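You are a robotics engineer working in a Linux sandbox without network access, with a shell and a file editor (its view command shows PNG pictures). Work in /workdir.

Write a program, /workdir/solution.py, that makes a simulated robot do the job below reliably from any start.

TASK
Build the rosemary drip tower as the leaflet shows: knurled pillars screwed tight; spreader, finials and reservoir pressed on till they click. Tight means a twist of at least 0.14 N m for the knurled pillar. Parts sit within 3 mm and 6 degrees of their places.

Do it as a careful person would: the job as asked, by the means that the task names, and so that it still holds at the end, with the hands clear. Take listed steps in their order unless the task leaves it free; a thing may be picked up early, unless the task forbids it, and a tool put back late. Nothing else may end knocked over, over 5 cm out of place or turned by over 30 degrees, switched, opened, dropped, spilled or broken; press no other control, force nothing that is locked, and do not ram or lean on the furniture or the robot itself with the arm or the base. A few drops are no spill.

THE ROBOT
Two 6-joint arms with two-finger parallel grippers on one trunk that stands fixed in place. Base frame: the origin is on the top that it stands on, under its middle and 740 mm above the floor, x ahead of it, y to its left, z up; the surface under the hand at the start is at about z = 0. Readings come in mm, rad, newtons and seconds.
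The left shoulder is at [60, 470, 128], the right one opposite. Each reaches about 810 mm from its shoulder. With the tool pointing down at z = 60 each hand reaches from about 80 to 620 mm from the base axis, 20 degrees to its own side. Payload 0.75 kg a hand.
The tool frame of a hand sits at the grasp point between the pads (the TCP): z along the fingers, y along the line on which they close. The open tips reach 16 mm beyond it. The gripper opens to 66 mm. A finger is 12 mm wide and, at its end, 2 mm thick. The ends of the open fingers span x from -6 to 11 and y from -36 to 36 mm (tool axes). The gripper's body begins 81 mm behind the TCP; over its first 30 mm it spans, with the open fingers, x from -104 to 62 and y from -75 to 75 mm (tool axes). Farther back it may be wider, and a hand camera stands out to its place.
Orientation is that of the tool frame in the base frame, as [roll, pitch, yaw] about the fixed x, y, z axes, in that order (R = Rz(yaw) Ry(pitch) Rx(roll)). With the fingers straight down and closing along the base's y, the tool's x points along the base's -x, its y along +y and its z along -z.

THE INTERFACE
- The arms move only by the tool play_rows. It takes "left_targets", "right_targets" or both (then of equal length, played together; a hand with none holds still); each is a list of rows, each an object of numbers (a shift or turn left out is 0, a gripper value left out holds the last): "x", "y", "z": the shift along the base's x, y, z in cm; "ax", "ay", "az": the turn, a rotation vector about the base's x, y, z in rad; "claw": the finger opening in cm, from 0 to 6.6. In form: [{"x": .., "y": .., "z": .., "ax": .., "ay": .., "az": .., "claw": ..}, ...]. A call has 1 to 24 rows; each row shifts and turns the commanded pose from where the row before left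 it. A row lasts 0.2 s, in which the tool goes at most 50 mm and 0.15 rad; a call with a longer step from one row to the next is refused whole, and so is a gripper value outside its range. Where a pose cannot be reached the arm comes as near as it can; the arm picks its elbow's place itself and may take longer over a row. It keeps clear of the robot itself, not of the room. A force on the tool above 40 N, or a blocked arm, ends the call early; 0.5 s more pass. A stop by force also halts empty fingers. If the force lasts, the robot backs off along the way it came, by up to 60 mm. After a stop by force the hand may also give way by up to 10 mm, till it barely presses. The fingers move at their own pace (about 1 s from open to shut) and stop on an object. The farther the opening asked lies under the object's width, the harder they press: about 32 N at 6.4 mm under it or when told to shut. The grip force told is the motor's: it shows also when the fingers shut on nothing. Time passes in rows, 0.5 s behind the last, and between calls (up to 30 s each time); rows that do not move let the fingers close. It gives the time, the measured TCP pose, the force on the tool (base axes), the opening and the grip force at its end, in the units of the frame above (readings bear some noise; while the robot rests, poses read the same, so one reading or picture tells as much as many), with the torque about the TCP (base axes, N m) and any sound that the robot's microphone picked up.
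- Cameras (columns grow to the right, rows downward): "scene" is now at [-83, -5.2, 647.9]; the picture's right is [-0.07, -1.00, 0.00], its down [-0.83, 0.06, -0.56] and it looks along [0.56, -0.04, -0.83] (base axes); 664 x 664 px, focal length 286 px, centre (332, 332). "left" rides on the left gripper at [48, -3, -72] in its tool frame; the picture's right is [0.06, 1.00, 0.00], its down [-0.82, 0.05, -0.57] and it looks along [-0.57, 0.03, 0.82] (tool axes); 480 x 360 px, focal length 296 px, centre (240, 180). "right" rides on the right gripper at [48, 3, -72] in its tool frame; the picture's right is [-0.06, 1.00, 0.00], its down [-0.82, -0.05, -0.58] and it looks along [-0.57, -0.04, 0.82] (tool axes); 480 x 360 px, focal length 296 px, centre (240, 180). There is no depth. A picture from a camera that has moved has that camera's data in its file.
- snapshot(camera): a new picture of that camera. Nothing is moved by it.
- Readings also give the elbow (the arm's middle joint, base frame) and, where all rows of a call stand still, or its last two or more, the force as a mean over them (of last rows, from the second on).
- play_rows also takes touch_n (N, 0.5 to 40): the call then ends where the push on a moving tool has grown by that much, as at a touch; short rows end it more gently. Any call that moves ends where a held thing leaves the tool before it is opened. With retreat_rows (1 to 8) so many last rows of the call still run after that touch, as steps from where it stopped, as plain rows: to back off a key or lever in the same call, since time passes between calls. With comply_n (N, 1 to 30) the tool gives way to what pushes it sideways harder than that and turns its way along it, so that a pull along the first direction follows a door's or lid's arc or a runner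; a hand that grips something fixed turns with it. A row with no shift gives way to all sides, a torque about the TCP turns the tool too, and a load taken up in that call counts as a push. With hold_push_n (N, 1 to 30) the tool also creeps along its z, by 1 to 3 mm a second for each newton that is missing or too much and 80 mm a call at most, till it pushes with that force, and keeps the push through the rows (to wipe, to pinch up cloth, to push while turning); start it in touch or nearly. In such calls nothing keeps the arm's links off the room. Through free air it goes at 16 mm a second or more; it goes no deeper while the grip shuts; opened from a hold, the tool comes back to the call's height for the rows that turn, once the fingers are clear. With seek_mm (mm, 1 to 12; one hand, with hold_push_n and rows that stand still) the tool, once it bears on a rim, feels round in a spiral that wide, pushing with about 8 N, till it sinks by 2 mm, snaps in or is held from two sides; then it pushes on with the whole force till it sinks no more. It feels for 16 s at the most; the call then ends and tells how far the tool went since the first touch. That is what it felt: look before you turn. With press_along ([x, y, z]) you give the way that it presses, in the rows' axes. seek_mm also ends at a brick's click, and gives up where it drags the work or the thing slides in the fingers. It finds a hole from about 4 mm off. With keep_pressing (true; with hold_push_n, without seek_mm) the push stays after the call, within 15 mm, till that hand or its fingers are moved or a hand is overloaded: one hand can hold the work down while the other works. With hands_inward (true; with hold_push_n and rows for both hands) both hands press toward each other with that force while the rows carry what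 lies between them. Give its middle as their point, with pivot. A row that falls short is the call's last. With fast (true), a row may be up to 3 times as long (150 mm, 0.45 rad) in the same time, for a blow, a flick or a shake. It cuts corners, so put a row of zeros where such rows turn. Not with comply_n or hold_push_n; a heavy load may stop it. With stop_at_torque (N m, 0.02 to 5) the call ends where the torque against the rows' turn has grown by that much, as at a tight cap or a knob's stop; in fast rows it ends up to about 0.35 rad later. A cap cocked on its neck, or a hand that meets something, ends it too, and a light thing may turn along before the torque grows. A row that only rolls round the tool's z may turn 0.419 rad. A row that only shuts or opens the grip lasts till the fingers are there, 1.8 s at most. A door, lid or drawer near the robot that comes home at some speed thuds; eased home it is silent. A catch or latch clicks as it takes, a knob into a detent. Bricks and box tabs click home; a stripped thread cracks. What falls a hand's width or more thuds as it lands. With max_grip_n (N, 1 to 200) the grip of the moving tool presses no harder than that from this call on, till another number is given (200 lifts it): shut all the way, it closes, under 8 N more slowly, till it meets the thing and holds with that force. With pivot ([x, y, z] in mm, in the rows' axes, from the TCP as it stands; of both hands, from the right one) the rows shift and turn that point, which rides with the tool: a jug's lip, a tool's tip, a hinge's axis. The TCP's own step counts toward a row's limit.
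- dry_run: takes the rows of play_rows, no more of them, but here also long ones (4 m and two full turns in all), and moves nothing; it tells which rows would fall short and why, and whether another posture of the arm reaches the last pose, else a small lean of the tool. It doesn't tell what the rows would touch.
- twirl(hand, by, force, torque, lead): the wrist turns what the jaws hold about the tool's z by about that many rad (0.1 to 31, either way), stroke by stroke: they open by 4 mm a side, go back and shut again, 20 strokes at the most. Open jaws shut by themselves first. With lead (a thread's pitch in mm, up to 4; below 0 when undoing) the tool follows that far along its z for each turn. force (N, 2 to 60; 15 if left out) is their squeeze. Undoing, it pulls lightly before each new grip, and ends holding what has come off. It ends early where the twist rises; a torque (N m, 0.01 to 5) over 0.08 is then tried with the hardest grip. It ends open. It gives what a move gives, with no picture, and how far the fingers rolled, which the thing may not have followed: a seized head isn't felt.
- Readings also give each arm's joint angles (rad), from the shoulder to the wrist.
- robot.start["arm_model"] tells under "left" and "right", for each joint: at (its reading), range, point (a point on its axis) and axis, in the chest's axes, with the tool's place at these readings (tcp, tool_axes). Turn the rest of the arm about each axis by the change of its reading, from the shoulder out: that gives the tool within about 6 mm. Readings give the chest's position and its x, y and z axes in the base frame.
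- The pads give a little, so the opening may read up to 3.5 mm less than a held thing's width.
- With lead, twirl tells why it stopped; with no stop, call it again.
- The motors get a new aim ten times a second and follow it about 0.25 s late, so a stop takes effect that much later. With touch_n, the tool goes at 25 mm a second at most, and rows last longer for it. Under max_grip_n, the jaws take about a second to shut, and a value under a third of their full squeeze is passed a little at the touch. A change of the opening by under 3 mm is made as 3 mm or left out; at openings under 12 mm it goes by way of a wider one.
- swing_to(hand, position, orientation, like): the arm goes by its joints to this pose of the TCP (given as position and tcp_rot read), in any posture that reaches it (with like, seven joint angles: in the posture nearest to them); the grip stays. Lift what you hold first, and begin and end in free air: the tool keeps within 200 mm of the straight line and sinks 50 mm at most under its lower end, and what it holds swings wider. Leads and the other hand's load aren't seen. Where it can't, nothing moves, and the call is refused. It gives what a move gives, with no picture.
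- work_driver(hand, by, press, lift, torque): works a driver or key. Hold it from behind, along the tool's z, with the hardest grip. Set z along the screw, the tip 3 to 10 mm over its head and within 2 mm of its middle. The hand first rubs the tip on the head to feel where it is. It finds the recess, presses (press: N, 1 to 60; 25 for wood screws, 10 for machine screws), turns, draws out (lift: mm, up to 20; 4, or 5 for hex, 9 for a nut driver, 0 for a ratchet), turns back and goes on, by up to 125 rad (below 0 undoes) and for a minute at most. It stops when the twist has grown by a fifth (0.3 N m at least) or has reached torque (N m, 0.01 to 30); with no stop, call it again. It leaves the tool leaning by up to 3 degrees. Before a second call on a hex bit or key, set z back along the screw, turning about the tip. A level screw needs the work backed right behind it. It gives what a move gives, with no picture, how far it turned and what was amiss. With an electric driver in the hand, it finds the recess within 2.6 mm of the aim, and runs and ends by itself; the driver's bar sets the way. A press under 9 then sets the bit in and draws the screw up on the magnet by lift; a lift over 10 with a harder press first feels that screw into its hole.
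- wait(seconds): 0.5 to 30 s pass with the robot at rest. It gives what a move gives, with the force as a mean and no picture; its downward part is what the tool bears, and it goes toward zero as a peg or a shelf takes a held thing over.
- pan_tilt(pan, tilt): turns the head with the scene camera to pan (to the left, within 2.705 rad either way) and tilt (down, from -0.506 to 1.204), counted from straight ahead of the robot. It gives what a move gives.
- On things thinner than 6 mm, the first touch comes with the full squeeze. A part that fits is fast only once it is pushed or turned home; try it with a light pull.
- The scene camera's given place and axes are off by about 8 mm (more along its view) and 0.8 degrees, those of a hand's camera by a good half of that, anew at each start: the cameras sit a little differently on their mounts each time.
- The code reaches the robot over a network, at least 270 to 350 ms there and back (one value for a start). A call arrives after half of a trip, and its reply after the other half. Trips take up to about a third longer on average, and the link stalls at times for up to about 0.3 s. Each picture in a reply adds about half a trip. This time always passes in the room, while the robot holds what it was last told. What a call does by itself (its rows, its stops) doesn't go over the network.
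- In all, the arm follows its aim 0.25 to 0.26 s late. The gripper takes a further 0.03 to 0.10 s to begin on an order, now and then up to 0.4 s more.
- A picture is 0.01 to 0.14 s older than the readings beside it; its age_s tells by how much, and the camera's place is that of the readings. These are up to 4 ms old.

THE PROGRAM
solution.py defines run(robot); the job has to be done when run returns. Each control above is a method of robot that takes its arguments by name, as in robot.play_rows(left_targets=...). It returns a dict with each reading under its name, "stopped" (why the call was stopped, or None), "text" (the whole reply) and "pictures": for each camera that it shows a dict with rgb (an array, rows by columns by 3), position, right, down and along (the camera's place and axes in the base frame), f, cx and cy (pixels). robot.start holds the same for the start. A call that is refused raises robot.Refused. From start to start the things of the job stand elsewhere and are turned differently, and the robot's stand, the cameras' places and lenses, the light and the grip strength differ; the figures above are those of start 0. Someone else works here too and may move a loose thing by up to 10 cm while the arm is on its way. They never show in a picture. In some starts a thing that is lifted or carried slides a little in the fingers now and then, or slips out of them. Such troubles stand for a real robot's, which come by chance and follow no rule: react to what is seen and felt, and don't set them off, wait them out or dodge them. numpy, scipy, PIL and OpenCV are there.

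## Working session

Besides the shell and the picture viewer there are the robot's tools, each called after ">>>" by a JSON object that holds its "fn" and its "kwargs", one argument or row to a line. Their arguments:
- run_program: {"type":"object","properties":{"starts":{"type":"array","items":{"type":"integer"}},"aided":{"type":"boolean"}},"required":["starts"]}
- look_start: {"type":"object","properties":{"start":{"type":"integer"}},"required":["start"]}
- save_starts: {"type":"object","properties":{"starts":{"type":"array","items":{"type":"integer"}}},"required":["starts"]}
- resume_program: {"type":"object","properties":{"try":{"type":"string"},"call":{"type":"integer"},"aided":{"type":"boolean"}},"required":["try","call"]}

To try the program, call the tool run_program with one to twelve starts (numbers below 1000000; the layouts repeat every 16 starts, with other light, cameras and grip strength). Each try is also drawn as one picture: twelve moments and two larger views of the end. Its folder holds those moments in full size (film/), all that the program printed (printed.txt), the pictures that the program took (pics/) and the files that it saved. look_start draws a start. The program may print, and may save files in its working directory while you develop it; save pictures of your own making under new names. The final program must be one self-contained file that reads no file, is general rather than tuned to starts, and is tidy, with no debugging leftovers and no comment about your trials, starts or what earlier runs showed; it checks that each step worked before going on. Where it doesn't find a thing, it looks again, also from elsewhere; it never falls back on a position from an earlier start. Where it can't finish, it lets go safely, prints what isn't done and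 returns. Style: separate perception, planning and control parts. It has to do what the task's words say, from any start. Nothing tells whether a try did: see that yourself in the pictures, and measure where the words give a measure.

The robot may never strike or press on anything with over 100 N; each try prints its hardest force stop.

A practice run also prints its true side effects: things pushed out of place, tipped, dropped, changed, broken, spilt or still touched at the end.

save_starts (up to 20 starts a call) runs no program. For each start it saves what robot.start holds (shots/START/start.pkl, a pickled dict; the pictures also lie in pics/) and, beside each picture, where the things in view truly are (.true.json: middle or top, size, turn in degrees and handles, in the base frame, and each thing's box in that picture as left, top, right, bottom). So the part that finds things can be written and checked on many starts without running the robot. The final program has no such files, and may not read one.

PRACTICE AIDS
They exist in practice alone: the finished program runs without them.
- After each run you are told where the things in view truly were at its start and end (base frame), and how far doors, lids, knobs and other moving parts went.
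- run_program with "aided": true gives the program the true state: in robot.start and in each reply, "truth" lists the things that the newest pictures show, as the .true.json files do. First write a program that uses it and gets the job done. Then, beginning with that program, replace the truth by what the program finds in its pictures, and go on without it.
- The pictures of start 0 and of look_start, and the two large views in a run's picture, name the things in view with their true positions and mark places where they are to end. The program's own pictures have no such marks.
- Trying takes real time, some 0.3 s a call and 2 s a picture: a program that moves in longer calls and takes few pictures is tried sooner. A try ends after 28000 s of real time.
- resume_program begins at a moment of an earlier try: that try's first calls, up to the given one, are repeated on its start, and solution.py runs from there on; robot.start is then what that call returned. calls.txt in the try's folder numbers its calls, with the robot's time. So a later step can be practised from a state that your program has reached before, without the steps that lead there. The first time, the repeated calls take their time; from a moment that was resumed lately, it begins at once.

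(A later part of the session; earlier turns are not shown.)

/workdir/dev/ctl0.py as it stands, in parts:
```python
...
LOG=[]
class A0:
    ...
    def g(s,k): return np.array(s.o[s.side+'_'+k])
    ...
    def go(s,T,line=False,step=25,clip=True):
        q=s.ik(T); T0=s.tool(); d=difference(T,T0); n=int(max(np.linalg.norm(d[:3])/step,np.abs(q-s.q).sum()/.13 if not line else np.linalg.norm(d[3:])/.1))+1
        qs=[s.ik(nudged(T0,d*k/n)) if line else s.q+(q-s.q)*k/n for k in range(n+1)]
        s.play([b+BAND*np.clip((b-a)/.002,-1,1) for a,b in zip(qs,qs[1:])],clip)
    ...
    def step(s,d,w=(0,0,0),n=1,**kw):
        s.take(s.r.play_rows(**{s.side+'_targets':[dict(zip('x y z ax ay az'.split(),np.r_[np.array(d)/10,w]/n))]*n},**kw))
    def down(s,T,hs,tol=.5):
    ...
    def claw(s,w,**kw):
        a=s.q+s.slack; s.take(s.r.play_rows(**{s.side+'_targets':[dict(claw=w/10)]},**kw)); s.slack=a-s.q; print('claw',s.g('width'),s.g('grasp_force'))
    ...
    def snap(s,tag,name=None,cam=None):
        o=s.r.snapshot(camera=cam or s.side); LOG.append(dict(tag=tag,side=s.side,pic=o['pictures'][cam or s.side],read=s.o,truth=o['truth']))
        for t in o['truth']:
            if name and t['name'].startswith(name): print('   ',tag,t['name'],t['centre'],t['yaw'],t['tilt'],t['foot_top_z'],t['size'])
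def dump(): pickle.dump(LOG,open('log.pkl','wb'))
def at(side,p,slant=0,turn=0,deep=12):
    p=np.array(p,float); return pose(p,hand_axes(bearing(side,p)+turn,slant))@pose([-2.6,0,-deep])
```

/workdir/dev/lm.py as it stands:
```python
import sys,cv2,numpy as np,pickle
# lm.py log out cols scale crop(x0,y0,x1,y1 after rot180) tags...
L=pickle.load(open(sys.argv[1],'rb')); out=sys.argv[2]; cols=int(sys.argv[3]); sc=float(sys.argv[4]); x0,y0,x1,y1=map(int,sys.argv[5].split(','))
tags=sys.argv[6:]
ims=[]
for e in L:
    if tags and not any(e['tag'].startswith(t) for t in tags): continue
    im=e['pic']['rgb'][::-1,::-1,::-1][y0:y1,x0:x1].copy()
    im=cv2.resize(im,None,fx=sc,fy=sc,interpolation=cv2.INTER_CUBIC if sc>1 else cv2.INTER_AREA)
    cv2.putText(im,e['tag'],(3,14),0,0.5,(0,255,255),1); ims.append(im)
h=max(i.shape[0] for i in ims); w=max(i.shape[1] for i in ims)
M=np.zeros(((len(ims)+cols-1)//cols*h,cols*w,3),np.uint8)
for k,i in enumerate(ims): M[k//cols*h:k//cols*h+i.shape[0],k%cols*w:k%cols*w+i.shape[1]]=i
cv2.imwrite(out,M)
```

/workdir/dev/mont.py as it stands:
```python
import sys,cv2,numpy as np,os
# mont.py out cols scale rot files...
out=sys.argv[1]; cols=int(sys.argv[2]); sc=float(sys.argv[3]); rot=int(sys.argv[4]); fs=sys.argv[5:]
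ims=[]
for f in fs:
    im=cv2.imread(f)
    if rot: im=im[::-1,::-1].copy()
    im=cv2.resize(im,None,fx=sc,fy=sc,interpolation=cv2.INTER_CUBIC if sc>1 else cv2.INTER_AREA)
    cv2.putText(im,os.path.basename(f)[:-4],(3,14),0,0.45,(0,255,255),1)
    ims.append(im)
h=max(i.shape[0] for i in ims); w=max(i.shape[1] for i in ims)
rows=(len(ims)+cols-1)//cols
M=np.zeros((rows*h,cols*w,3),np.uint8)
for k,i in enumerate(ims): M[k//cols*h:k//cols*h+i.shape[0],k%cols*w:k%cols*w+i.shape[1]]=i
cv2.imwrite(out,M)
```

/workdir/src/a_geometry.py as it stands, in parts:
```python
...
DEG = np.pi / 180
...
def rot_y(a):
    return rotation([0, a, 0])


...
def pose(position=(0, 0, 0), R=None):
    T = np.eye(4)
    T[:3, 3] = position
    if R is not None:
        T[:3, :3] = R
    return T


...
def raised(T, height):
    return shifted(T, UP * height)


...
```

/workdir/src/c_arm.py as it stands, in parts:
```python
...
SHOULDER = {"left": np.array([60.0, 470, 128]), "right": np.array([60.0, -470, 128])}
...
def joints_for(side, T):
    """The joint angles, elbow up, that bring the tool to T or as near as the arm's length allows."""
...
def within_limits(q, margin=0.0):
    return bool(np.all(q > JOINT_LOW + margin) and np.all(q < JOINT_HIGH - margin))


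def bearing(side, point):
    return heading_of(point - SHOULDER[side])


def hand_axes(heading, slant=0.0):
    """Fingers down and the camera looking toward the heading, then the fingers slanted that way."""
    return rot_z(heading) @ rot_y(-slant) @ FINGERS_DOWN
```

View /workdir/start0/pics/000_scene.png

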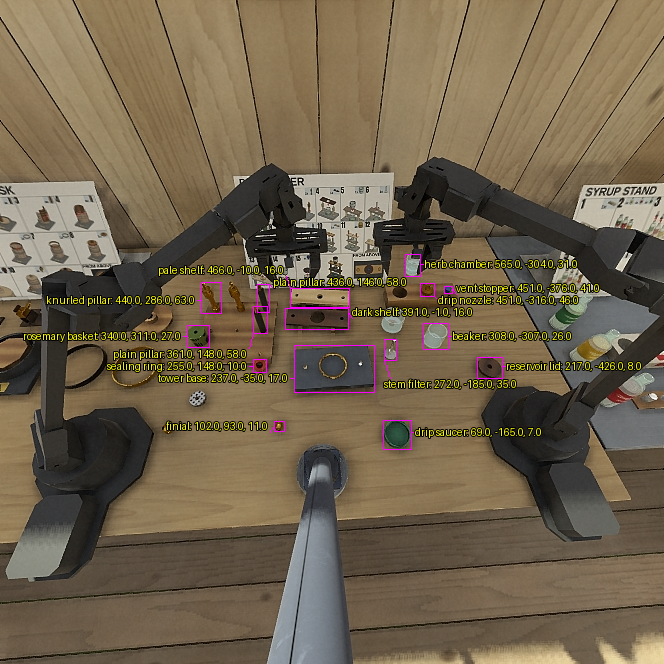

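```bash
cd /workdir; python3 -c "
import pickle
for r in ['003_start0','004_start0','004_start10','006_start0','009_start0','011_start0']:
    L=pickle.load(open('runs/'+r+'/log.pkl','rb')); print(r,len(L),[e['tag'] for e in L])
"; cat shots/0/pics/*scene*.true.json | head -c 1500; cat dev/a4.py dev/a5.py dev/a6.py dev/a8.py
```

```text
003_start0 36 ['saucer0', 'saucer1', 'lid0', 'lid1', 'beaker0', 'beaker1', 'filter0', 'filter1', 'reserv0', 'reserv1', 'nozzle0', 'nozzle1', 'stopper0', 'stopper1', 'chamber0', 'chamber1', 'base0', 'base1', 'stud0', 'stud1', 'finial0', 'finial1', 'spreader0', 'spreader1', 'ring0', 'ring1', 'basket0', 'basket1', 'knurled0', 'knurled1', 'plain0', 'plain1', 'dark0', 'baseL0', 'baseL1', 'scene']
004_start0 132 ['scene', 'cal0', 'cal1', 'cal2', 'cal3', 'cal4', 'cal5', 'cal6', 'cal7', 'cal8', 'cal9', 'cal10', 'cal11', 'cal12', 'cal13', 'cal14', 'cal15', 'cal16', 'cal17', 'cal18', 'cal19', 'cal20', 'cal21', 'cal22', 'cal23', 'cal24', 'cal25', 'step0', 'step1', 'step2', 'step3', 'step4', 'step5', 'step6', 'step7', 'step8', 'step9', 'step10', 'step11', 'step12', 'step13', 'step14', 'step15', 'step16', 'step17', 'step18', 'step19', 'step20', 'step21', 'step22', 'step23', 'step24', 'step25', 'step26', 'step27', 'step28', 'step29', 'step30', 'fing66', 'fing54', 'fing42', 'fing30', 'fing18', 'fing8', 'fing0', 'cal0', 'cal1', 'cal2', 'cal3', 'cal4', 'cal5', 'cal6', 'cal7', 'cal8', 'cal9', 'cal10', 'cal11', 'cal12', 'cal13', 'cal14', 'cal15', 'cal16', 'cal17', 'cal18', 'cal19', 'cal20', 'cal21', 'cal22', 'cal23', 'cal24', 'cal25', 'step0', 'step1', 'step2', 'step3', 'step4', 'step5', 'step6', 'step7', 'step8', 'step9', 'step10', 'step11', 'step12', 'step13', 'step14', 'step15', 'step16', 'step17', 'step18', 'step19', 'step20', 'step21', 'step22', 'step23',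 'step24', 'step25', 'step26', 'step27', 'step28', 'step29', 'step30', 'fing66', 'fing54', 'fing42', 'fing30', 'fing18', 'fing8', 'fing0', 'grip0', 'grip1', 'grip2']
004_start10 132 ['scene', 'cal0', 'cal1', 'cal2', 'cal3', 'cal4', 'cal5', 'cal6', 'cal7', 'cal8', 'cal9', 'cal10', 'cal11', 'cal12', 'cal13', 'cal14', 'cal15', 'cal16', 'cal17', 'cal18', 'cal19', 'cal20', 'cal21', 'cal22', 'cal23', 'cal24', 'cal25', 'step0', 'step1', 'step2', 'step3', 'step4', 'step5', 'step6', 'step7', 'step8', 'step9', 'step10', 'step11', 'step12', 'step13', 'step14', 'step15', 'step16', 'step17', 'step18', 'step19', 'step20', 'step21', 'step22', 'step23', 'step24', 'step25', 'step26', 'step27', 'step28', 'step29', 'step30', 'fing66', 'fing54', 'fing42', 'fing30', 'fing18', 'fing8', 'fing0', 'cal0', 'cal1', 'cal2', 'cal3', 'cal4', 'cal5', 'cal6', 'cal7', 'cal8', 'cal9', 'cal10', 'cal11', 'cal12', 'cal13', 'cal14', 'cal15', 'cal16', 'cal17', 'cal18', 'cal19', 'cal20', 'cal21', 'cal22', 'cal23', 'cal24', 'cal25', 'step0', 'step1', 'step2', 'step3', 'step4', 'step5', 'step6', 'step7', 'step8', 'step9', 'step10', 'step11', 'step12', 'step13', 'step14', 'step15', 'step16', 'step17', 'step18', 'step19', 'step20', 'step21', 'step22', 'step23', 'step24', 'step25', 'step26', 'step27', 'step28', 'step29', 'step30', 'fing66', 'fing54', 'fing42', 'fing30', 'fing18', 'fing8', 'fing0', 'grip0', 'grip1', 'grip2']
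006_start0 6 ['pre', 'grip', 'lift', 'hover', 'on', 'tw1']
009_start0 7 ['hover', 'on', 'tw0', 'tw1', 'tw2', 'tw3', 'tw4']
011_start0 16 ['chamber', 'reserv', 'filter', 'lid', 'saucer', 'rack', 'nozzleheld', 'nozzle', 'rack', 'stopperheld', 'stopper', 'spreader', 'finial', 'knurled', 'plain', 'scene']
{"time_s": 0.0, "things": [{"name": "tower base", "centre": [237.0, -35.0, 17.0], "size": [190.0, 110.0, 33.0], "yaw": 91.0, "tilt": 0, "foot_top_z": [0.0, 33.0], "box": [294, 345, 374, 392]}, {"name": "drip saucer", "centre": [69.0, -165.0, 7.0], "size": [58.0, 58.0, 14.0], "yaw": -32.0, "tilt": 0, "foot_top_z": [0.0, 14.0], "box": [383, 420, 411, 449]}, {"name": "beaker", "centre": [308.0, -307.0, 26.0], "size": [49.0, 49.0, 52.0], "yaw": -44.0, "tilt": 0, "foot_top_z": [0.0, 52.0], "box": [423, 323, 448, 349]}, {"name": "plain pillar", "centre": [436.0, 146.0, 58.0], "size": [18.0, 18.0, 100.0], "yaw": -92.0, "tilt": 0, "foot_top_z": [8.0, 108.0], "box": [257, 284, 269, 312]}, {"name": "plain pillar", "centre": [361.0, 148.0, 58.0], "size": [18.0, 18.0, 100.0], "yaw": -92.0, "tilt": 0, "foot_top_z": [8.0, 108.0], "box": [253, 306, 267, 333]}, {"name": "dark shelf", "centre": [391.0, -1.0, 16.0], "size": [170.0, 56.0, 8.0], "yaw": -97.0, "tilt": 0, "foot_top_z": [12.0, 20.0], "box": [285, 308, 348, 329]}, {"name": "pale shelf", "centre": [466.0, -10.0, 16.0], "size": [170.0, 56.0, 8.0], "yaw": -97.0, "tilt": 0, "foot_top_z": [12.0, 20.0], "box": [290, 288, 349, 307]}, {"name": "herb chamber", "centre": [565.0, -304.0, 31.0], "size": [52.0, 52.0, 62.0], "yaw": -163.0, "tilt": 0, "foot_top_z": [0.0, 62.0], "box": [405, 254, 420, 276]}, {"name": "stem filter", "centre": [272.0, -185.0, 35.0], "size": [31.0, 31.0, 70.0], "yaw": -138.0, "tilt": 0, "foot_top_z": [0.0, 70.0], "boxfrom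 off import *
import base as kb
from scipy.optimize import least_squares
D=pickle.load(open('/tmp/cal.pkl','rb'))
def axes(side,q):
    s=kb.SG[side]; o=[]; p=kb.SH[side]; R=np.eye(3); o.append((p,s*R[:,2])); R=kb.Rz(s*q[0]); o.append((p,R[:,1])); R=R@kb.Ry(q[1]); e=p+R@kb.UP; o.append((e,R[:,1]))
    R=R@kb.Ry(q[3]); w=e+R[:,2]*300; o.append((w,s*R[:,2])); R=R@kb.Rz(s*q[4]); o.append((w,R[:,1])); R=R@kb.Ry(q[5]); o.append((w,s*R[:,2])); R=R@kb.Rz(s*q[6])
    ms=[(1,.8,p+(e-p)*.7),(2,.75,e+(w-e)*.6),(4,.15,w+R[:,2]*45),(5,.75,w+R@[-12,0,85])]
    tau=[sum(m*np.cross(c-o[j][0],[0,0,-9.81])@o[j][1]/1000 for k,m,c in ms if k>=j) for j in range(6)]
    return o,np.array(tau)
def prep(E):
    for e in E:
        s=e['side']; r=e['read']; e['tool']=pose(r[s+'_position'],kb.rot(r[s+'_tcp_rot'])); q=np.array(r[s+'_joint angles']); e['qq']=q[kb.IDX]
        o,e['tau']=axes(s,q); c=e['cam'][:3,3]; e['J']=np.array([np.r_[np.cross(a,c-p),a] for p,a in o]).T
        e['lag']=(kb.ik(s,*e['cmd'])-q)[kb.IDX]
        e['y']=difference(e['B']@inverse(e['T']),e['cam'])
def sk(v): return np.cross(np.eye(3),v)
def rigid(R,arm): return np.block([[R,-sk(arm)@R],[0*R,R]])
def basis(e,use):
    c=e['cam'][:3,3]; B=[(rigid(e['tool'][:3,:3],np.zeros(3)),[5]*3+[.05]*3),(rigid(np.eye(3),c-e['B'][:3,3])[:,[0,1,5]],[.4,.4,.005])]
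    if 'off' in use: B.append((e['J'],[.03]*6))
    if 'grav' in use: B.append(((e['J']*e['tau'])[:,1:],[.01,.02,.05,.05,.1]))
    if 'sign' in use: B.append(((e['J']*np.tanh(e['tau']/.03))[:,1:],[.02]*5))
    if 'gain' in use: B.append((e['J']*(e['qq']-[1,.5,1,0,1.5,0]),[.02]*6))
    if 'lag' in use: B.append((e['J']*np.tanh((e['lag']-e['ml'])/.003),[.01]*6))
    if 'mount' in use: B.append((rigid(np.eye(3),c-kb.SH[e['side']])[:,:5],[3,3,3,.01,.01]))
    return np.hstack([b[0] for b in B]),np.concatenate([b[1] for b in B])
if __name__=='__main__':
 for use in ([],['off'],['off','grav'],['off','sign'],['off','gain'],['off','lag'],['off','grav','sign'],['off','grav','sign','lag'],['off','grav','sign','lag','gain','mount']):
  print(use)
  for run in D:
    for side in ('right','left'):
        E=[e for e in D[run] if e['side']==side and e['q']>.7 and (e['tag'][0]=='c' or e['tag']=='step0')]; prep(E); ml=np.mean([e['lag'] for e in E],0)
        A=[];y=[]
        for e in E:
            e['ml']=ml; b,sg=basis(e,use); M=np.diag([2,2,2,300,300,300])@rigid(np.eye(3),e['B'][:3,3]-e['cam'][:3,3]); A.append(M@b); y.append(M@e['y'])
        A=np.vstack(A); y=np.concatenate(y); x=np.linalg.solve(A.T@A+np.diag(1/sg**2),A.T@y); r=(y-A@x).reshape(-1,6)/[2,2,2,300*DEG,300*DEG,300*DEG]
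        print('  ',side,len(E),r.std(0),(x[9:]*1000).round(0) if len(use) in(3,4) else '',np.r_[x[:3],x[3:6]*1000].round(1) if len(use)==4 else '')
from a4 import *
use=['off','grav']
X={}
for side in ('right','left'):
    E=[e for e in D['004_start0'] if e['side']==side and e['q']>.7 and (e['tag'][0]=='c')]; prep(E); A=[];y=[]
    for e in E:
        b,sg=basis(e,use); M=np.diag([2,2,2,200,200,200])@rigid(np.eye(3),e['B'][:3,3]-e['cam'][:3,3]); A.append(M@b); y.append(M@e['y'])
    A=np.vstack(A); y=np.concatenate(y); X[side]=np.linalg.solve(A.T@A+np.diag(1/sg**2),A.T@y); X[side][6:9]=0
P={}
for e in pickle.load(open('runs/003_start0/log.pkl','rb'))[:-1]:
    p=Pic(e['pic']); e['cam']=p.T; e['B']=e['T']=np.eye(4); prep([e]); p.T=nudged(p.T,basis(e,use)[0]@X[e['side']]); P[e['tag']]=p
pickle.dump(P,open('/tmp/parts.pkl','wb'))
from off import *
P=pickle.load(open('/tmp/parts.pkl','rb'))
W=dict(saucer=('saucer',69,-165,0),lid=('lid',217,-426,0),beaker=('beaker',308,-307,0),filter=('filter',272,-185,0),reserv=('reservoir',345,-195,0),chamber=('chamber',565,-304,0),
 nozzle=('nozzle',451,-316,22),stopper=('stopper',451,-376,28),finial=('finial',102,93,0),spreader=('spreader',172,288,0),basket=('basket',340,311,8),knurled=('knurled pillar',440,286,8),plain=('plain pillar',361,148,8))
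PR=(10,10,4,.003,.003,.003)
def views(k,sh=None):
    n,*p=W[k]; sh=sh or SHAPES[n]; V=[]
    for i in '01':
        pic=P[k+i]
        if k=='plain': pic.mask[:,150:330]=0
        T=inverse(pic.T)@pose(p); T,s=search(sh,T,pic,50 if k in('reserv','spreader') else 12); T,q,rms,H=fit(sh,T,pic,PR,sched=(5,4,3,2,2)); V.append([pic,T])
    return V
if __name__=='__main__':
    ims=[]
    for k in W:
        V=views(k); print(k,[(p.T@T)[:3,3]-W[k][1:] for p,T in V])
        if k not in('lid',): ims.append(draw(V[1][0],[(SHAPES[W[k][0]],V[1][1])],size=380,pad=5))
    mont(ims,4)
from off import *
import base as kb
from scipy.optimize import least_squares
V=[]; cams={}
def add(key,P,r,side):
    p=Pic(P); tool=pose(r[side+'_position'],kb.rot(r[side+'_tcp_rot'])); M=inverse(tool)@p.T
    cams.setdefault(key,len(cams)); V.append((p,cams[key],side,r[side+'_width'],M))
for run,s in (('004_start0',0),('004_start10',10)):
    for e in pickle.load(open(f'runs/{run}/log.pkl','rb')):
        if e['tag'].startswith('fing') and e['tag'] not in('fing0','fing8'): add((s,e['side']),e['pic'],e['read'],e['side'])
for s in range(16):
    d=pickle.load(open(f'shots/{s}/start.pkl','rb'))
    for side in ('left','right'): add((s,side),d['pictures'][side],d,side)
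NOM={}
for side in ('left','right'):
    Ms=np.array([v[4] for v in V if v[2]==side]); M=Ms.mean(0); u,_,w=np.linalg.svd(M[:3,:3]); NOM[side]=pose(M[:3,3],u@w); print(side,M[:3,3],Ms[:,:3,3].std(0),np.array2string(M[:3,:3],precision=4))
def corners(g,w,sg):
    x0,x1,y0,t0,zt,xb,yb,xf,yf=g
    C=np.array([[xb,yb,-14],[x0,y0,zt],[x1,y0,zt],[x1,t0,zt],[xf,yf,-4]]); C[:,1]=sg*(C[:,1]+w/2); return C
def pts(g,m,v):
    T=inverse(nudged(NOM[v[2]],m)); U=[];N=[]
    for sg in (-1,1):
        C=v[0].proj(apply(T,corners(g,v[3],sg)))
        for a,b,n in zip(C,C[1:],(20,10,2,16)):
            s=np.linspace(.12,.88,n) if n>2 else np.array([.4,.6]); U.append(a+np.outer(s,b-a)); t=unit(b-a); N.append(np.tile([t[1],-t[0]],(n,1))*sg)
    return np.vstack(U),np.vstack(N)
g=np.array([-6,6,0,2,16,-17,0,13,8.]); M=np.zeros((len(cams),6))
def meas(v,u,n,R):
    pic=v[0]; k=np.arange(-R-.5,R+.51,.5); p=(u[:,None]+k[None,:,None]*n[:,None]).astype('f4'); val=cv2.remap(pic.img,p[...,0],p[...,1],cv2.INTER_CUBIC).mean(2)*110
    gr=SGN*(val[:,2:]-val[:,:-2]); dark=np.minimum(np.roll(val,3,1),np.roll(val,-3,1))[:,1:-1]<55; j=np.clip((gr*dark).argmax(1),1,gr.shape[1]-2); i=np.arange(len(u))
    a,b,c=gr[i,j-1],gr[i,j],gr[i,j+1]; return k[1:-1][j]+np.clip(.25*(a-c)/np.minimum(a-2*b+c,-1e-6),-.5,.5),(b>10)*1.
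u,n=pts(g,M[0],V[0]); SGN=1 if (n[25]@(V[0][0].c-u[25]))>0 else -1
for it,R in enumerate((30,30,20,12,8,5,3,2,2)):
    nn=9+M.size; H=np.zeros((nn,nn)); b=np.zeros(nn); rs=[]
    for v in V:
        m=M[v[1]]; u,n=pts(g,m,v); d,w=meas(v,u,n,R); w=w/(1+(d/(R*.4))**2)/10; rs+=list(d[w>0])
        J=np.array([((pts(g+e[:9],m+e[9:],v)[0]-u)*n).sum(1)/1e-4 for e in np.eye(15)*1e-4]).T; i=np.r_[0:9,9+6*v[1]:15+6*v[1]]
        H[np.ix_(i,i)]+=J.T@(J*w[:,None])*4; b[i]+=J.T@(w*d)*4
    P=np.r_[np.ones(9)*(1e3 if it<2 else .01),np.tile([1/9]*3+[1/.005**2]*3,len(M))]; x=np.linalg.solve(H+np.diag(P),b-P*np.r_[np.zeros(9),M.ravel()]); g+=x[:9]; M+=x[9:].reshape(-1,6)
print(g,np.median(np.abs(rs))); print(M.mean(0)*[1,1,1,57,57,57],M.std(0)*[1,1,1,57,57,57]); print(list(cams)[:4],M[:4]*[1,1,1,57,57,57])
pickle.dump({k:nudged(NOM[k[1]],M[i]) for k,i in cams.items()},open('/tmp/mount.pkl','wb'))
ims=[]
for v in (V[0],V[8]):
    im=cv2.resize(v[0].rgb[:,:,::-1],None,fx=1.6,fy=1.6); im=(255*(im/255)**.6).astype('u1')
    for p in (pts(g,M[v[1]],v)[0]+.5)*1.6-.5: cv2.circle(im,(int(p[0]*8),int(p[1]*8)),8,(255,0,255),-1,cv2.LINE_AA,3)
    ims.append(im[::-1,::-1])
G=[e for e in pickle.load(open('runs/004_start0/log.pkl','rb')) if e['tag'] in('grip0','grip1')]
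ims+=[cv2.resize((255*(e['pic']['rgb'][::-1,::-1,::-1][0:256,120:360]/255)**.6).astype('u1'),None,fx=2.25,fy=2.25) for e in G]
mont(ims,2)
```

```bash
cd /workdir; python3 dev/lm.py runs/003_start0/log.pkl /tmp/m1.jpg 4 0.95 0,0,480,360 saucer1 lid1 beaker1 filter1 reserv1 nozzle1 chamber1 base1 finial1 spreader1 ring1 basket1 knurled1 plain1 dark0 stud1; python3 dev/lm.py runs/011_start0/log.pkl /tmp/m2.jpg 4 0.95 0,0,480,360 chamber reserv filter lid saucer rack nozzleheld stopperheld spreader finial knurled plain
```

```text
(no output)
```

View /tmp/m1.jpg

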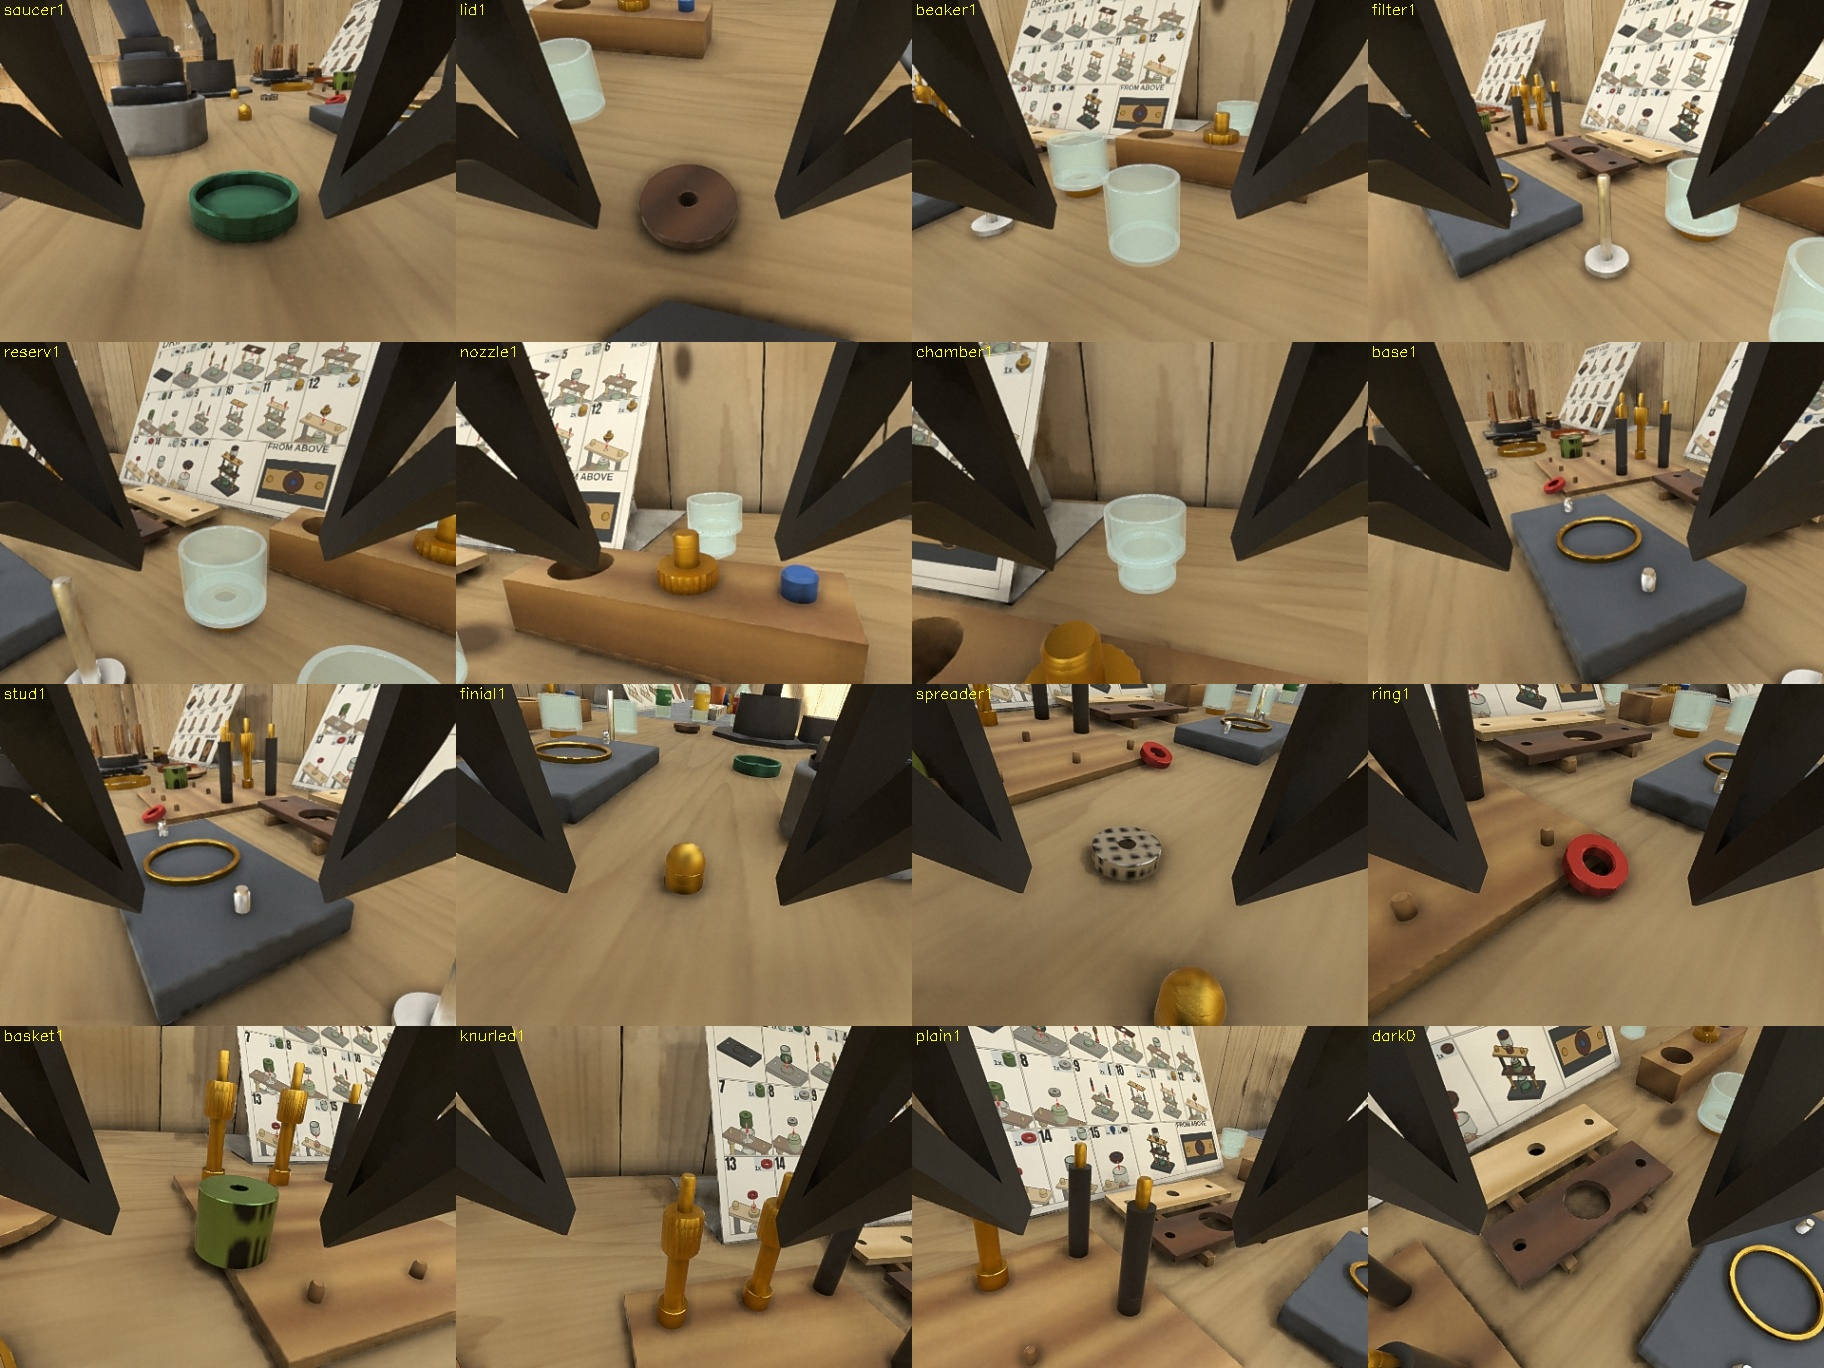

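View /tmp/m2.jpg

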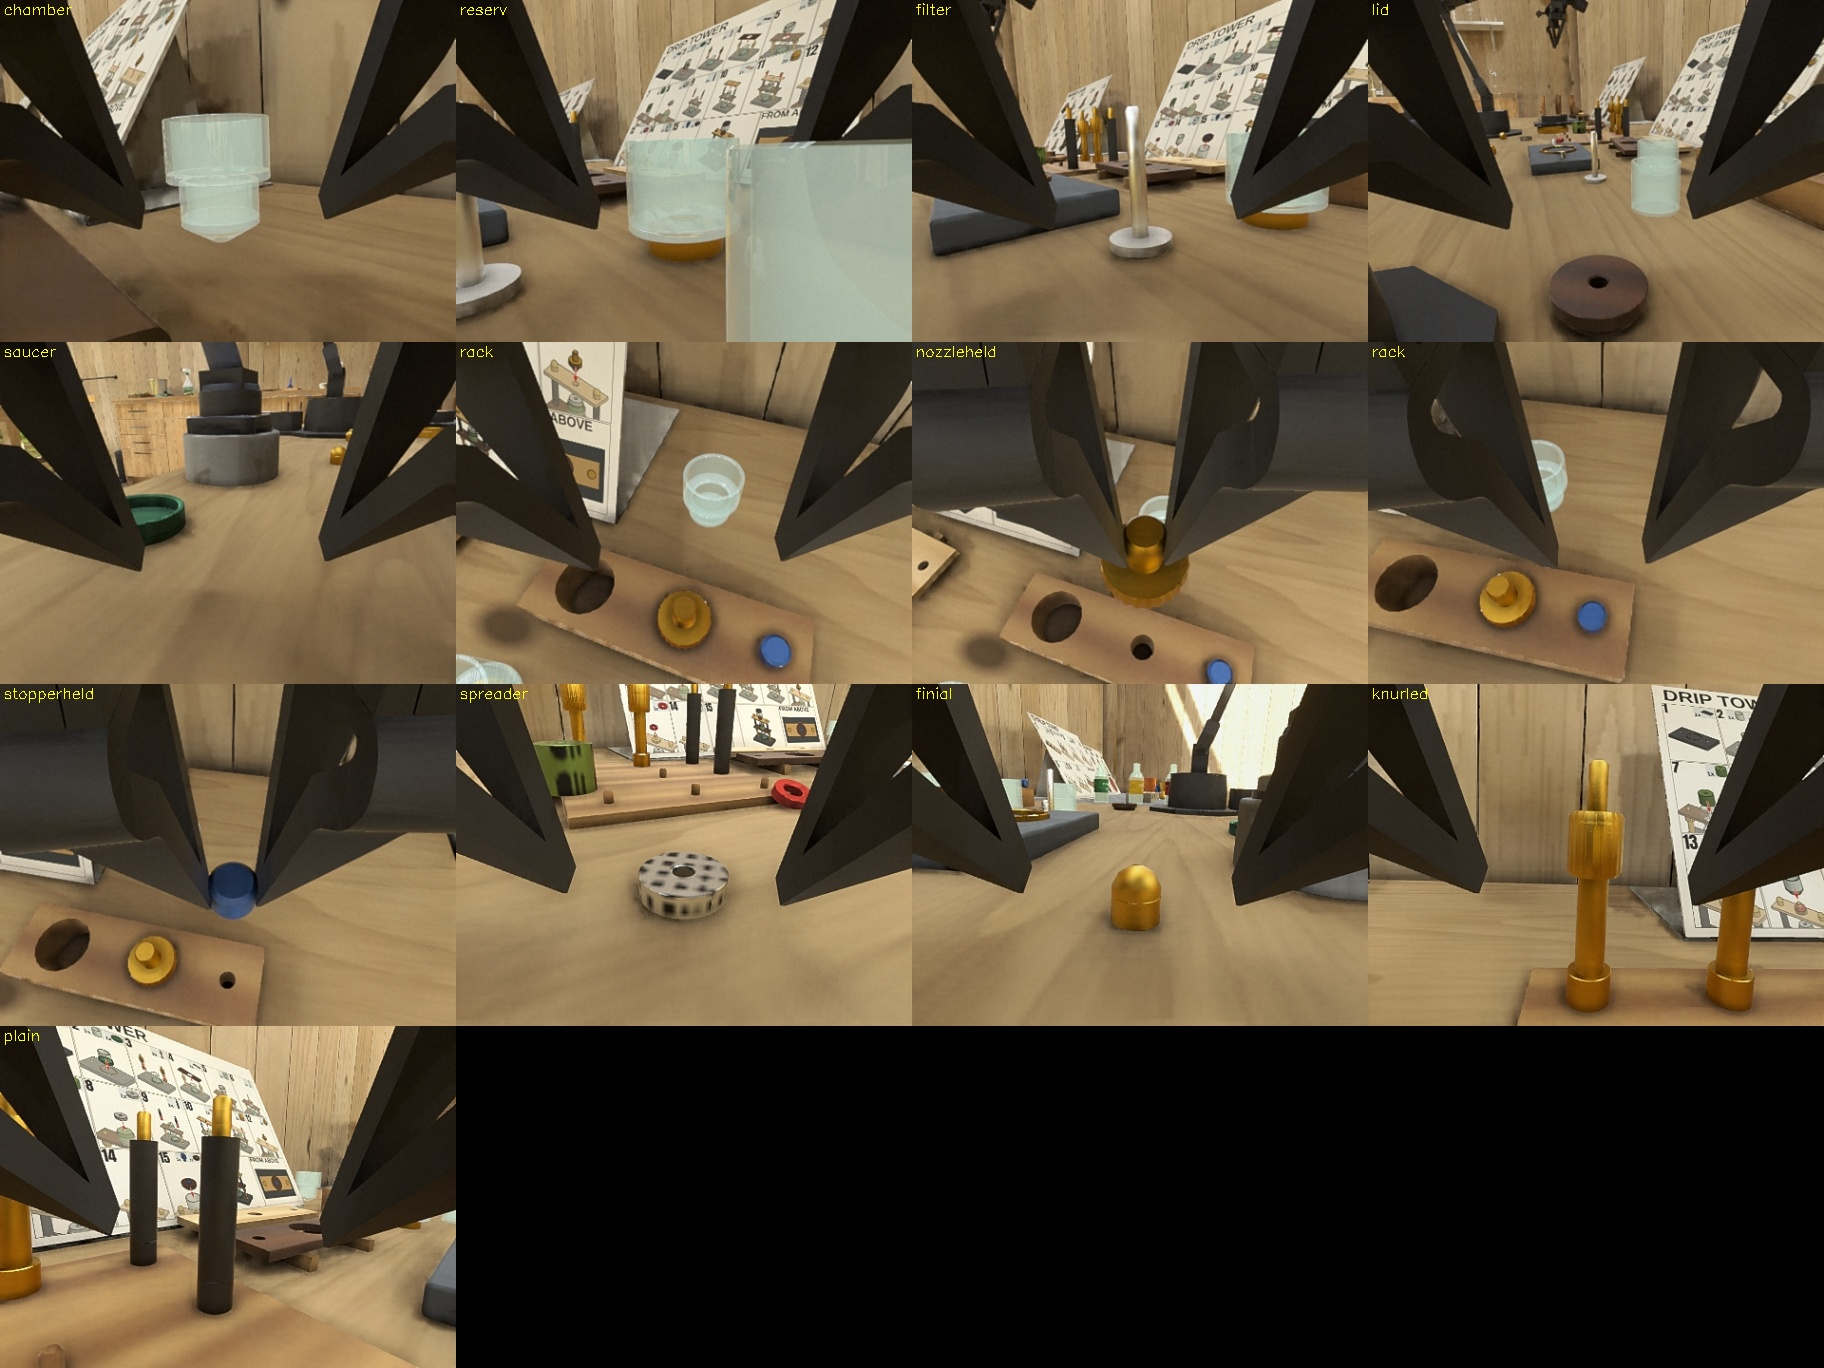

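```bash
cd /workdir
python3 - <<'E'
import pickle,numpy as np
d=pickle.load(open('shots/0/start.pkl','rb'))
print(d.keys()); print(d['text'][:900])
for s in ('left','right'):
    m=d['arm_model'][s]; print(m if s=='left' else '')
E
python3 dev/mont.py /tmp/m.jpg 3 1 0 shots/{5,7,10,11,12,14}/pics/000_scene.png 2>&1 | tail -1; python3 -c "
import cv2,pickle,numpy as np
ims=[cv2.resize(pickle.load(open(f'/workdir/shots/{s}/start.pkl','rb'))['pictures']['scene']['rgb'][130:530,:,::-1],None,fx=1.3,fy=1.3) for s in (5,7,10,11,12,14)]
cv2.imwrite('/tmp/m.jpg',np.vstack([np.hstack(ims[i:i+2]) for i in (0,2,4)]))"; cat dev/e6.py | head -20
```

```text
dict_keys(['stopped', 'text', 'clock', 'left_position', 'left_tcp_rot', 'left_wrist_force', 'left_torque', 'left_width', 'left_grasp_force', 'left_joint angles', 'left_elbow', 'right_position', 'right_tcp_rot', 'right_wrist_force', 'right_torque', 'right_width', 'right_grasp_force', 'right_joint angles', 'right_elbow', 'chest position', 'chest axes', 'head pan, tilt', 'pictures', 'arm_model'])
clock: 0.0
left_position: [349.3, 44.4, 213.4]
left_tcp_rot: [3.128, -0.011, 3.136]
left_wrist_force: [-0.8, 0.8, -0.4]
left_torque: [0.08, -0.02, 0.03]
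left_width: 66.0
left_grasp_force: 0.0
left_joint angles: [0.974, 0.654, 0.0, 0.634, 0.002, 1.871, 0.967]
left_elbow: [189.2, 279.9, 330.0]
right_position: [367.4, -197.3, 216.1]
right_tcp_rot: [-3.133, -0.009, -3.136]
right_wrist_force: [0.9, 0.3, -0.4]
right_torque: [0.02, -0.02, -0.01]
right_width: 66.0
right_grasp_force: 0.1
right_joint angles: [0.726, 0.185, 0.0, 1.374, 0.0, 1.597, 0.721]
right_elbow: [145.1, -394.9, 412.0]
chest position: [0.0, -0.1, 128.1]
chest axes: [[1.0, 0.0, 0.0], [0.0, 1.0, 0.0], [0.0, 0.0, 1.0]]
head pan, tilt: [-0.068, 0.974]
{'at': [0.97302, 0.65467, 0.0, 0.63425, 0.00157, 1.87047, 0.96691], 'range': [[-3.05433, 3.05433], [-1.81514, 1.22173], [0.0, 0.0], [0.03491, 3.10669], [-3.05433, 3.05433], [-1.8326, 2.19911], [-3.05433, 3.05433]], 'point': [[60.0, 470.0, -48.0], [60.0, 470.0, 0.0], [60.0, 470.0, 0.0], [189.4, 280.0, 201.8], [297.5, 121.2, 257.4], [351.6, 41.8, 285.2], [350.4, 43.2, 180.5]], 'axis': [[0.0, 0.0, -1.0], [0.8266, 0.5628, 0.0], [0.0, 0.0, 0.0], [0.8266, 0.5628, 0.0], [-0.5406, 0.794, -0.2781], [0.8269, 0.5624, -0.0016], [0.0113, -0.0138, 0.9998]], 'slides': [False, False, False, False, False, False, False], 'tcp': [349.4, 44.5, 85.5], 'tool_axes': [[-0.9999, 0.0057, 0.0105], [0.0058, 0.9999, 0.0137], [-0.0105, 0.0138, -0.9999]]}

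def run(robot):
    L=A0(robot,'left'); R=A0(robot,'right')
    L.go(at('left',[300,470,280]))
    def side(A,tag,p,turn=0,back=45,slant=.85,low=30):
        T=at(A.side,p,slant,turn,0); al=T[:3,:3]@[-.574,0,.818]; T=shifted(T,-al*back); T[2,3]=max(T[2,3],low)
        U=T.copy(); U[2,3]=170; A.go(U); A.go(raised(T,10),True); A.go(T); A.snap(tag,('reservoir','spread') if tag in('reserv','spreader') else None); A.go(U,True)
    side(R,'chamber',(565,-304,30),.55); side(R,'reserv',(357,-205,30),.15); side(R,'filter',(272,-185,35),.1); side(R,'lid',(217,-426,12),1.1,back=50,slant=.7)
    side(R,'saucer',(69,-165,10),.5,slant=.6)
    for tag,p,w in (('nozzle',(451,-316,62),32),('stopper',(451,-376,48),36)):
        G=at('right',p); R.go(raised(G,90)); R.snap('rack'); R.claw(w); R.down(G,[50,20,5,0]); R.claw(0); R.go(raised(G,35),True,6); R.go(raised(G,130),True); R.snap(tag+'held')
        R.go(at('right',[250,-40,150])); T=at('left',[250,-40,135],.96,0,0); L.go(shifted(T,-T[:3,:3]@[-.574,0,.818]*170)); L.go(shifted(T,-T[:3,:3]@[-.574,0,.818]*110)); L.snap(tag,tag[:0]); L.go(at('left',[250,300,250],.4))
        R.go(raised(G,130)); R.down(G,[60,35,24]); R.push(G,8,14); R.claw(w); R.go(raised(G,130),True)
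    R.go(at('right',[300,-470,280]))
    side(L,'spreader',(176,286,8),.5,slant=.5,back=30);side(L,'finial',(102,93,11),0,slant=.7,back=30)
    side(L,'knurled',(440,286,75),.3,back=50); side(L,'plain',(361,148,65),0,back=50)
    L.go(at('left',[300,470,280])); L.snap('scene',cam='scene')
    dump()
```

View /tmp/m.jpg

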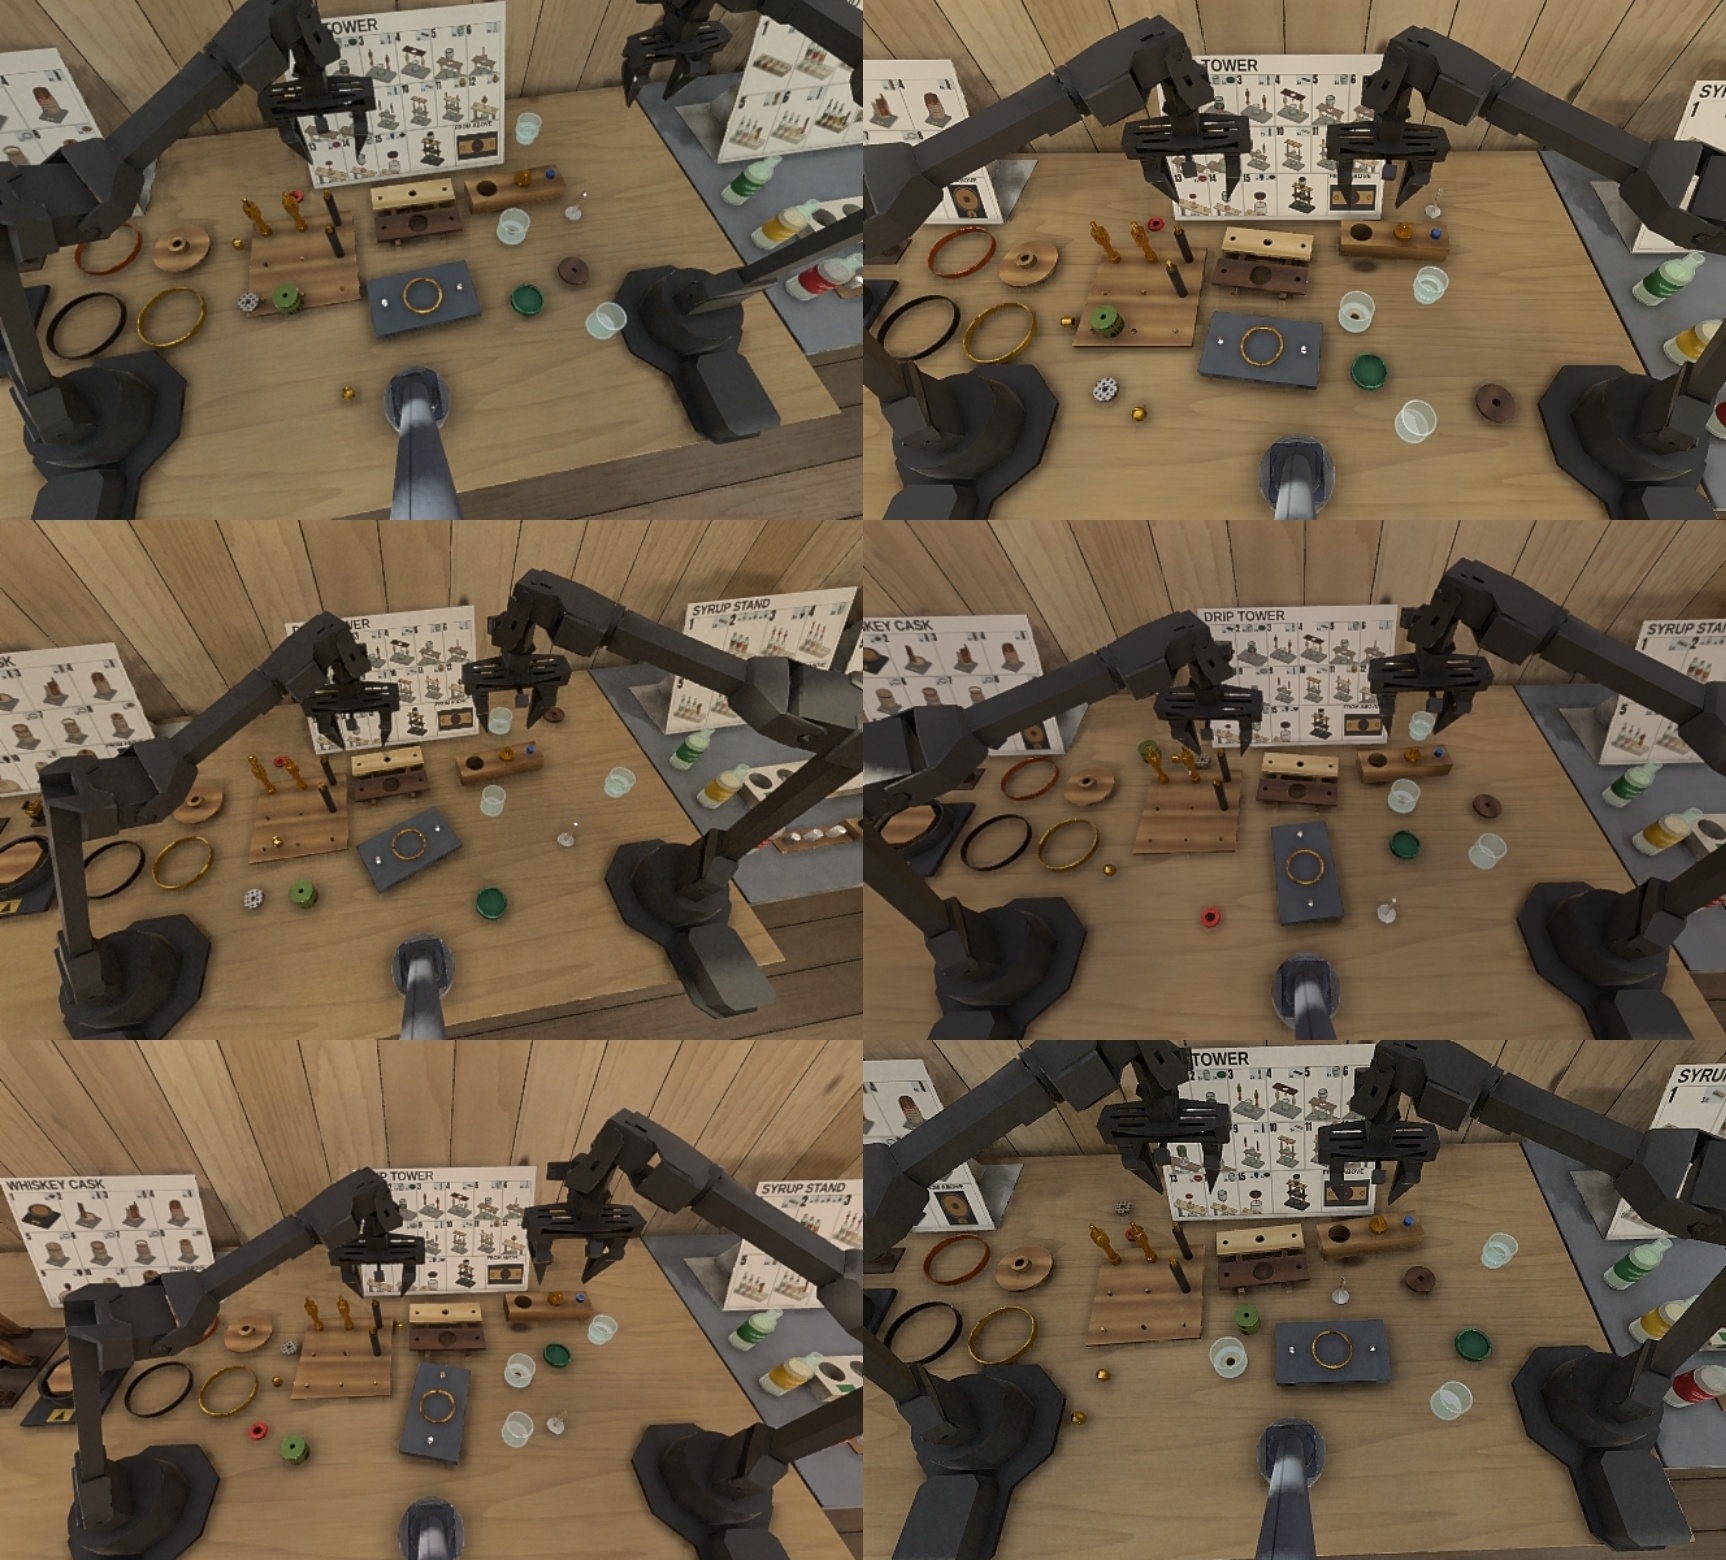

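```bash
cd /workdir; df -h . | tail -1; cat > dev/e7.py <<'E'
import time,os
def run(robot):
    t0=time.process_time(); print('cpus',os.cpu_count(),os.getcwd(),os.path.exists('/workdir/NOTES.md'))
    L=A0(robot,'left'); R=A0(robot,'right')
    b=np.array([t['centre'] for t in robot.start['truth'] if t['name']=='tower base'][0]); b[2]=20
    LOG.append(dict(tag='start',read=robot.start))
    L.go(at('left',[300,470,280])); R.go(at('right',[300,-470,280])); L.snap('scene',cam='scene')
    for A,sg in ((L,-1),(R,1)):
        S=SHOULDER[A.side]
        def polar(be,r,z,sl,turn=0):
            be=sg*be*DEG; A.go(pose([S[0]+r*np.cos(be),S[1]+r*np.sin(be),z],hand_axes(be+sg*turn*DEG,sl*DEG))); A.snap('survey')
        for be in (-15,22,60,97): polar(be,260,200,-25)
        for turn,sl,dist in ((0,-10,300),(50,5,230),(-50,5,230),(0,32,270),(15,0,170)):
            Rm=hand_axes(bearing(A.side,b)+sg*turn*DEG,sl*DEG)
            for k in range(12):
                T=pose(b,Rm)@pose(-np.array([47.5,0,-72])-np.array([-.574,0,.818])*dist)
                T[2,3]=max(T[2,3],150 if dist>200 else 90)
                if within_limits(joints_for(A.side,T),.05): break
                Rm=Rm@rot_y(-.05)
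            if dist<200: T[2,3]=125
            A.go(T); A.snap('cal')
        for be in (82,62,42,22,2,-16): polar(be,390,210,-10)
        A.go(at(A.side,[300,S[1],280]))
    P=[]
    for A,sl in ((L,.65),(R,.2)):
        T=at(A.side,b,sl,0,16); A.claw(0); A.go(raised(T,150)); A.down(T,[60,25,15],tol=3); f0=A.g('wrist_force')[2]
        for k in range(26):
            A.step([0,0,-2.5]); P.append((A.side,'down',A.o))
            if A.g('wrist_force')[2]-f0>22: break
        A.step([0,0,40],n=4); A.go(raised(T,170)); A.go(at(A.side,[300,SHOULDER[A.side][1],280]))
    LOG.append(dict(tag='press',data=P)); dump(); print('cpu',time.process_time()-t0)
E
(cat src/a_geometry.py src/c_arm.py; echo "CAL={'left':[0.]*12,'right':[0.]*12}"; cat dev/ctl0.py dev/e7.py) > solution.py
```

```text
/dev/vda        252G  1.8G   80G   3% /
```

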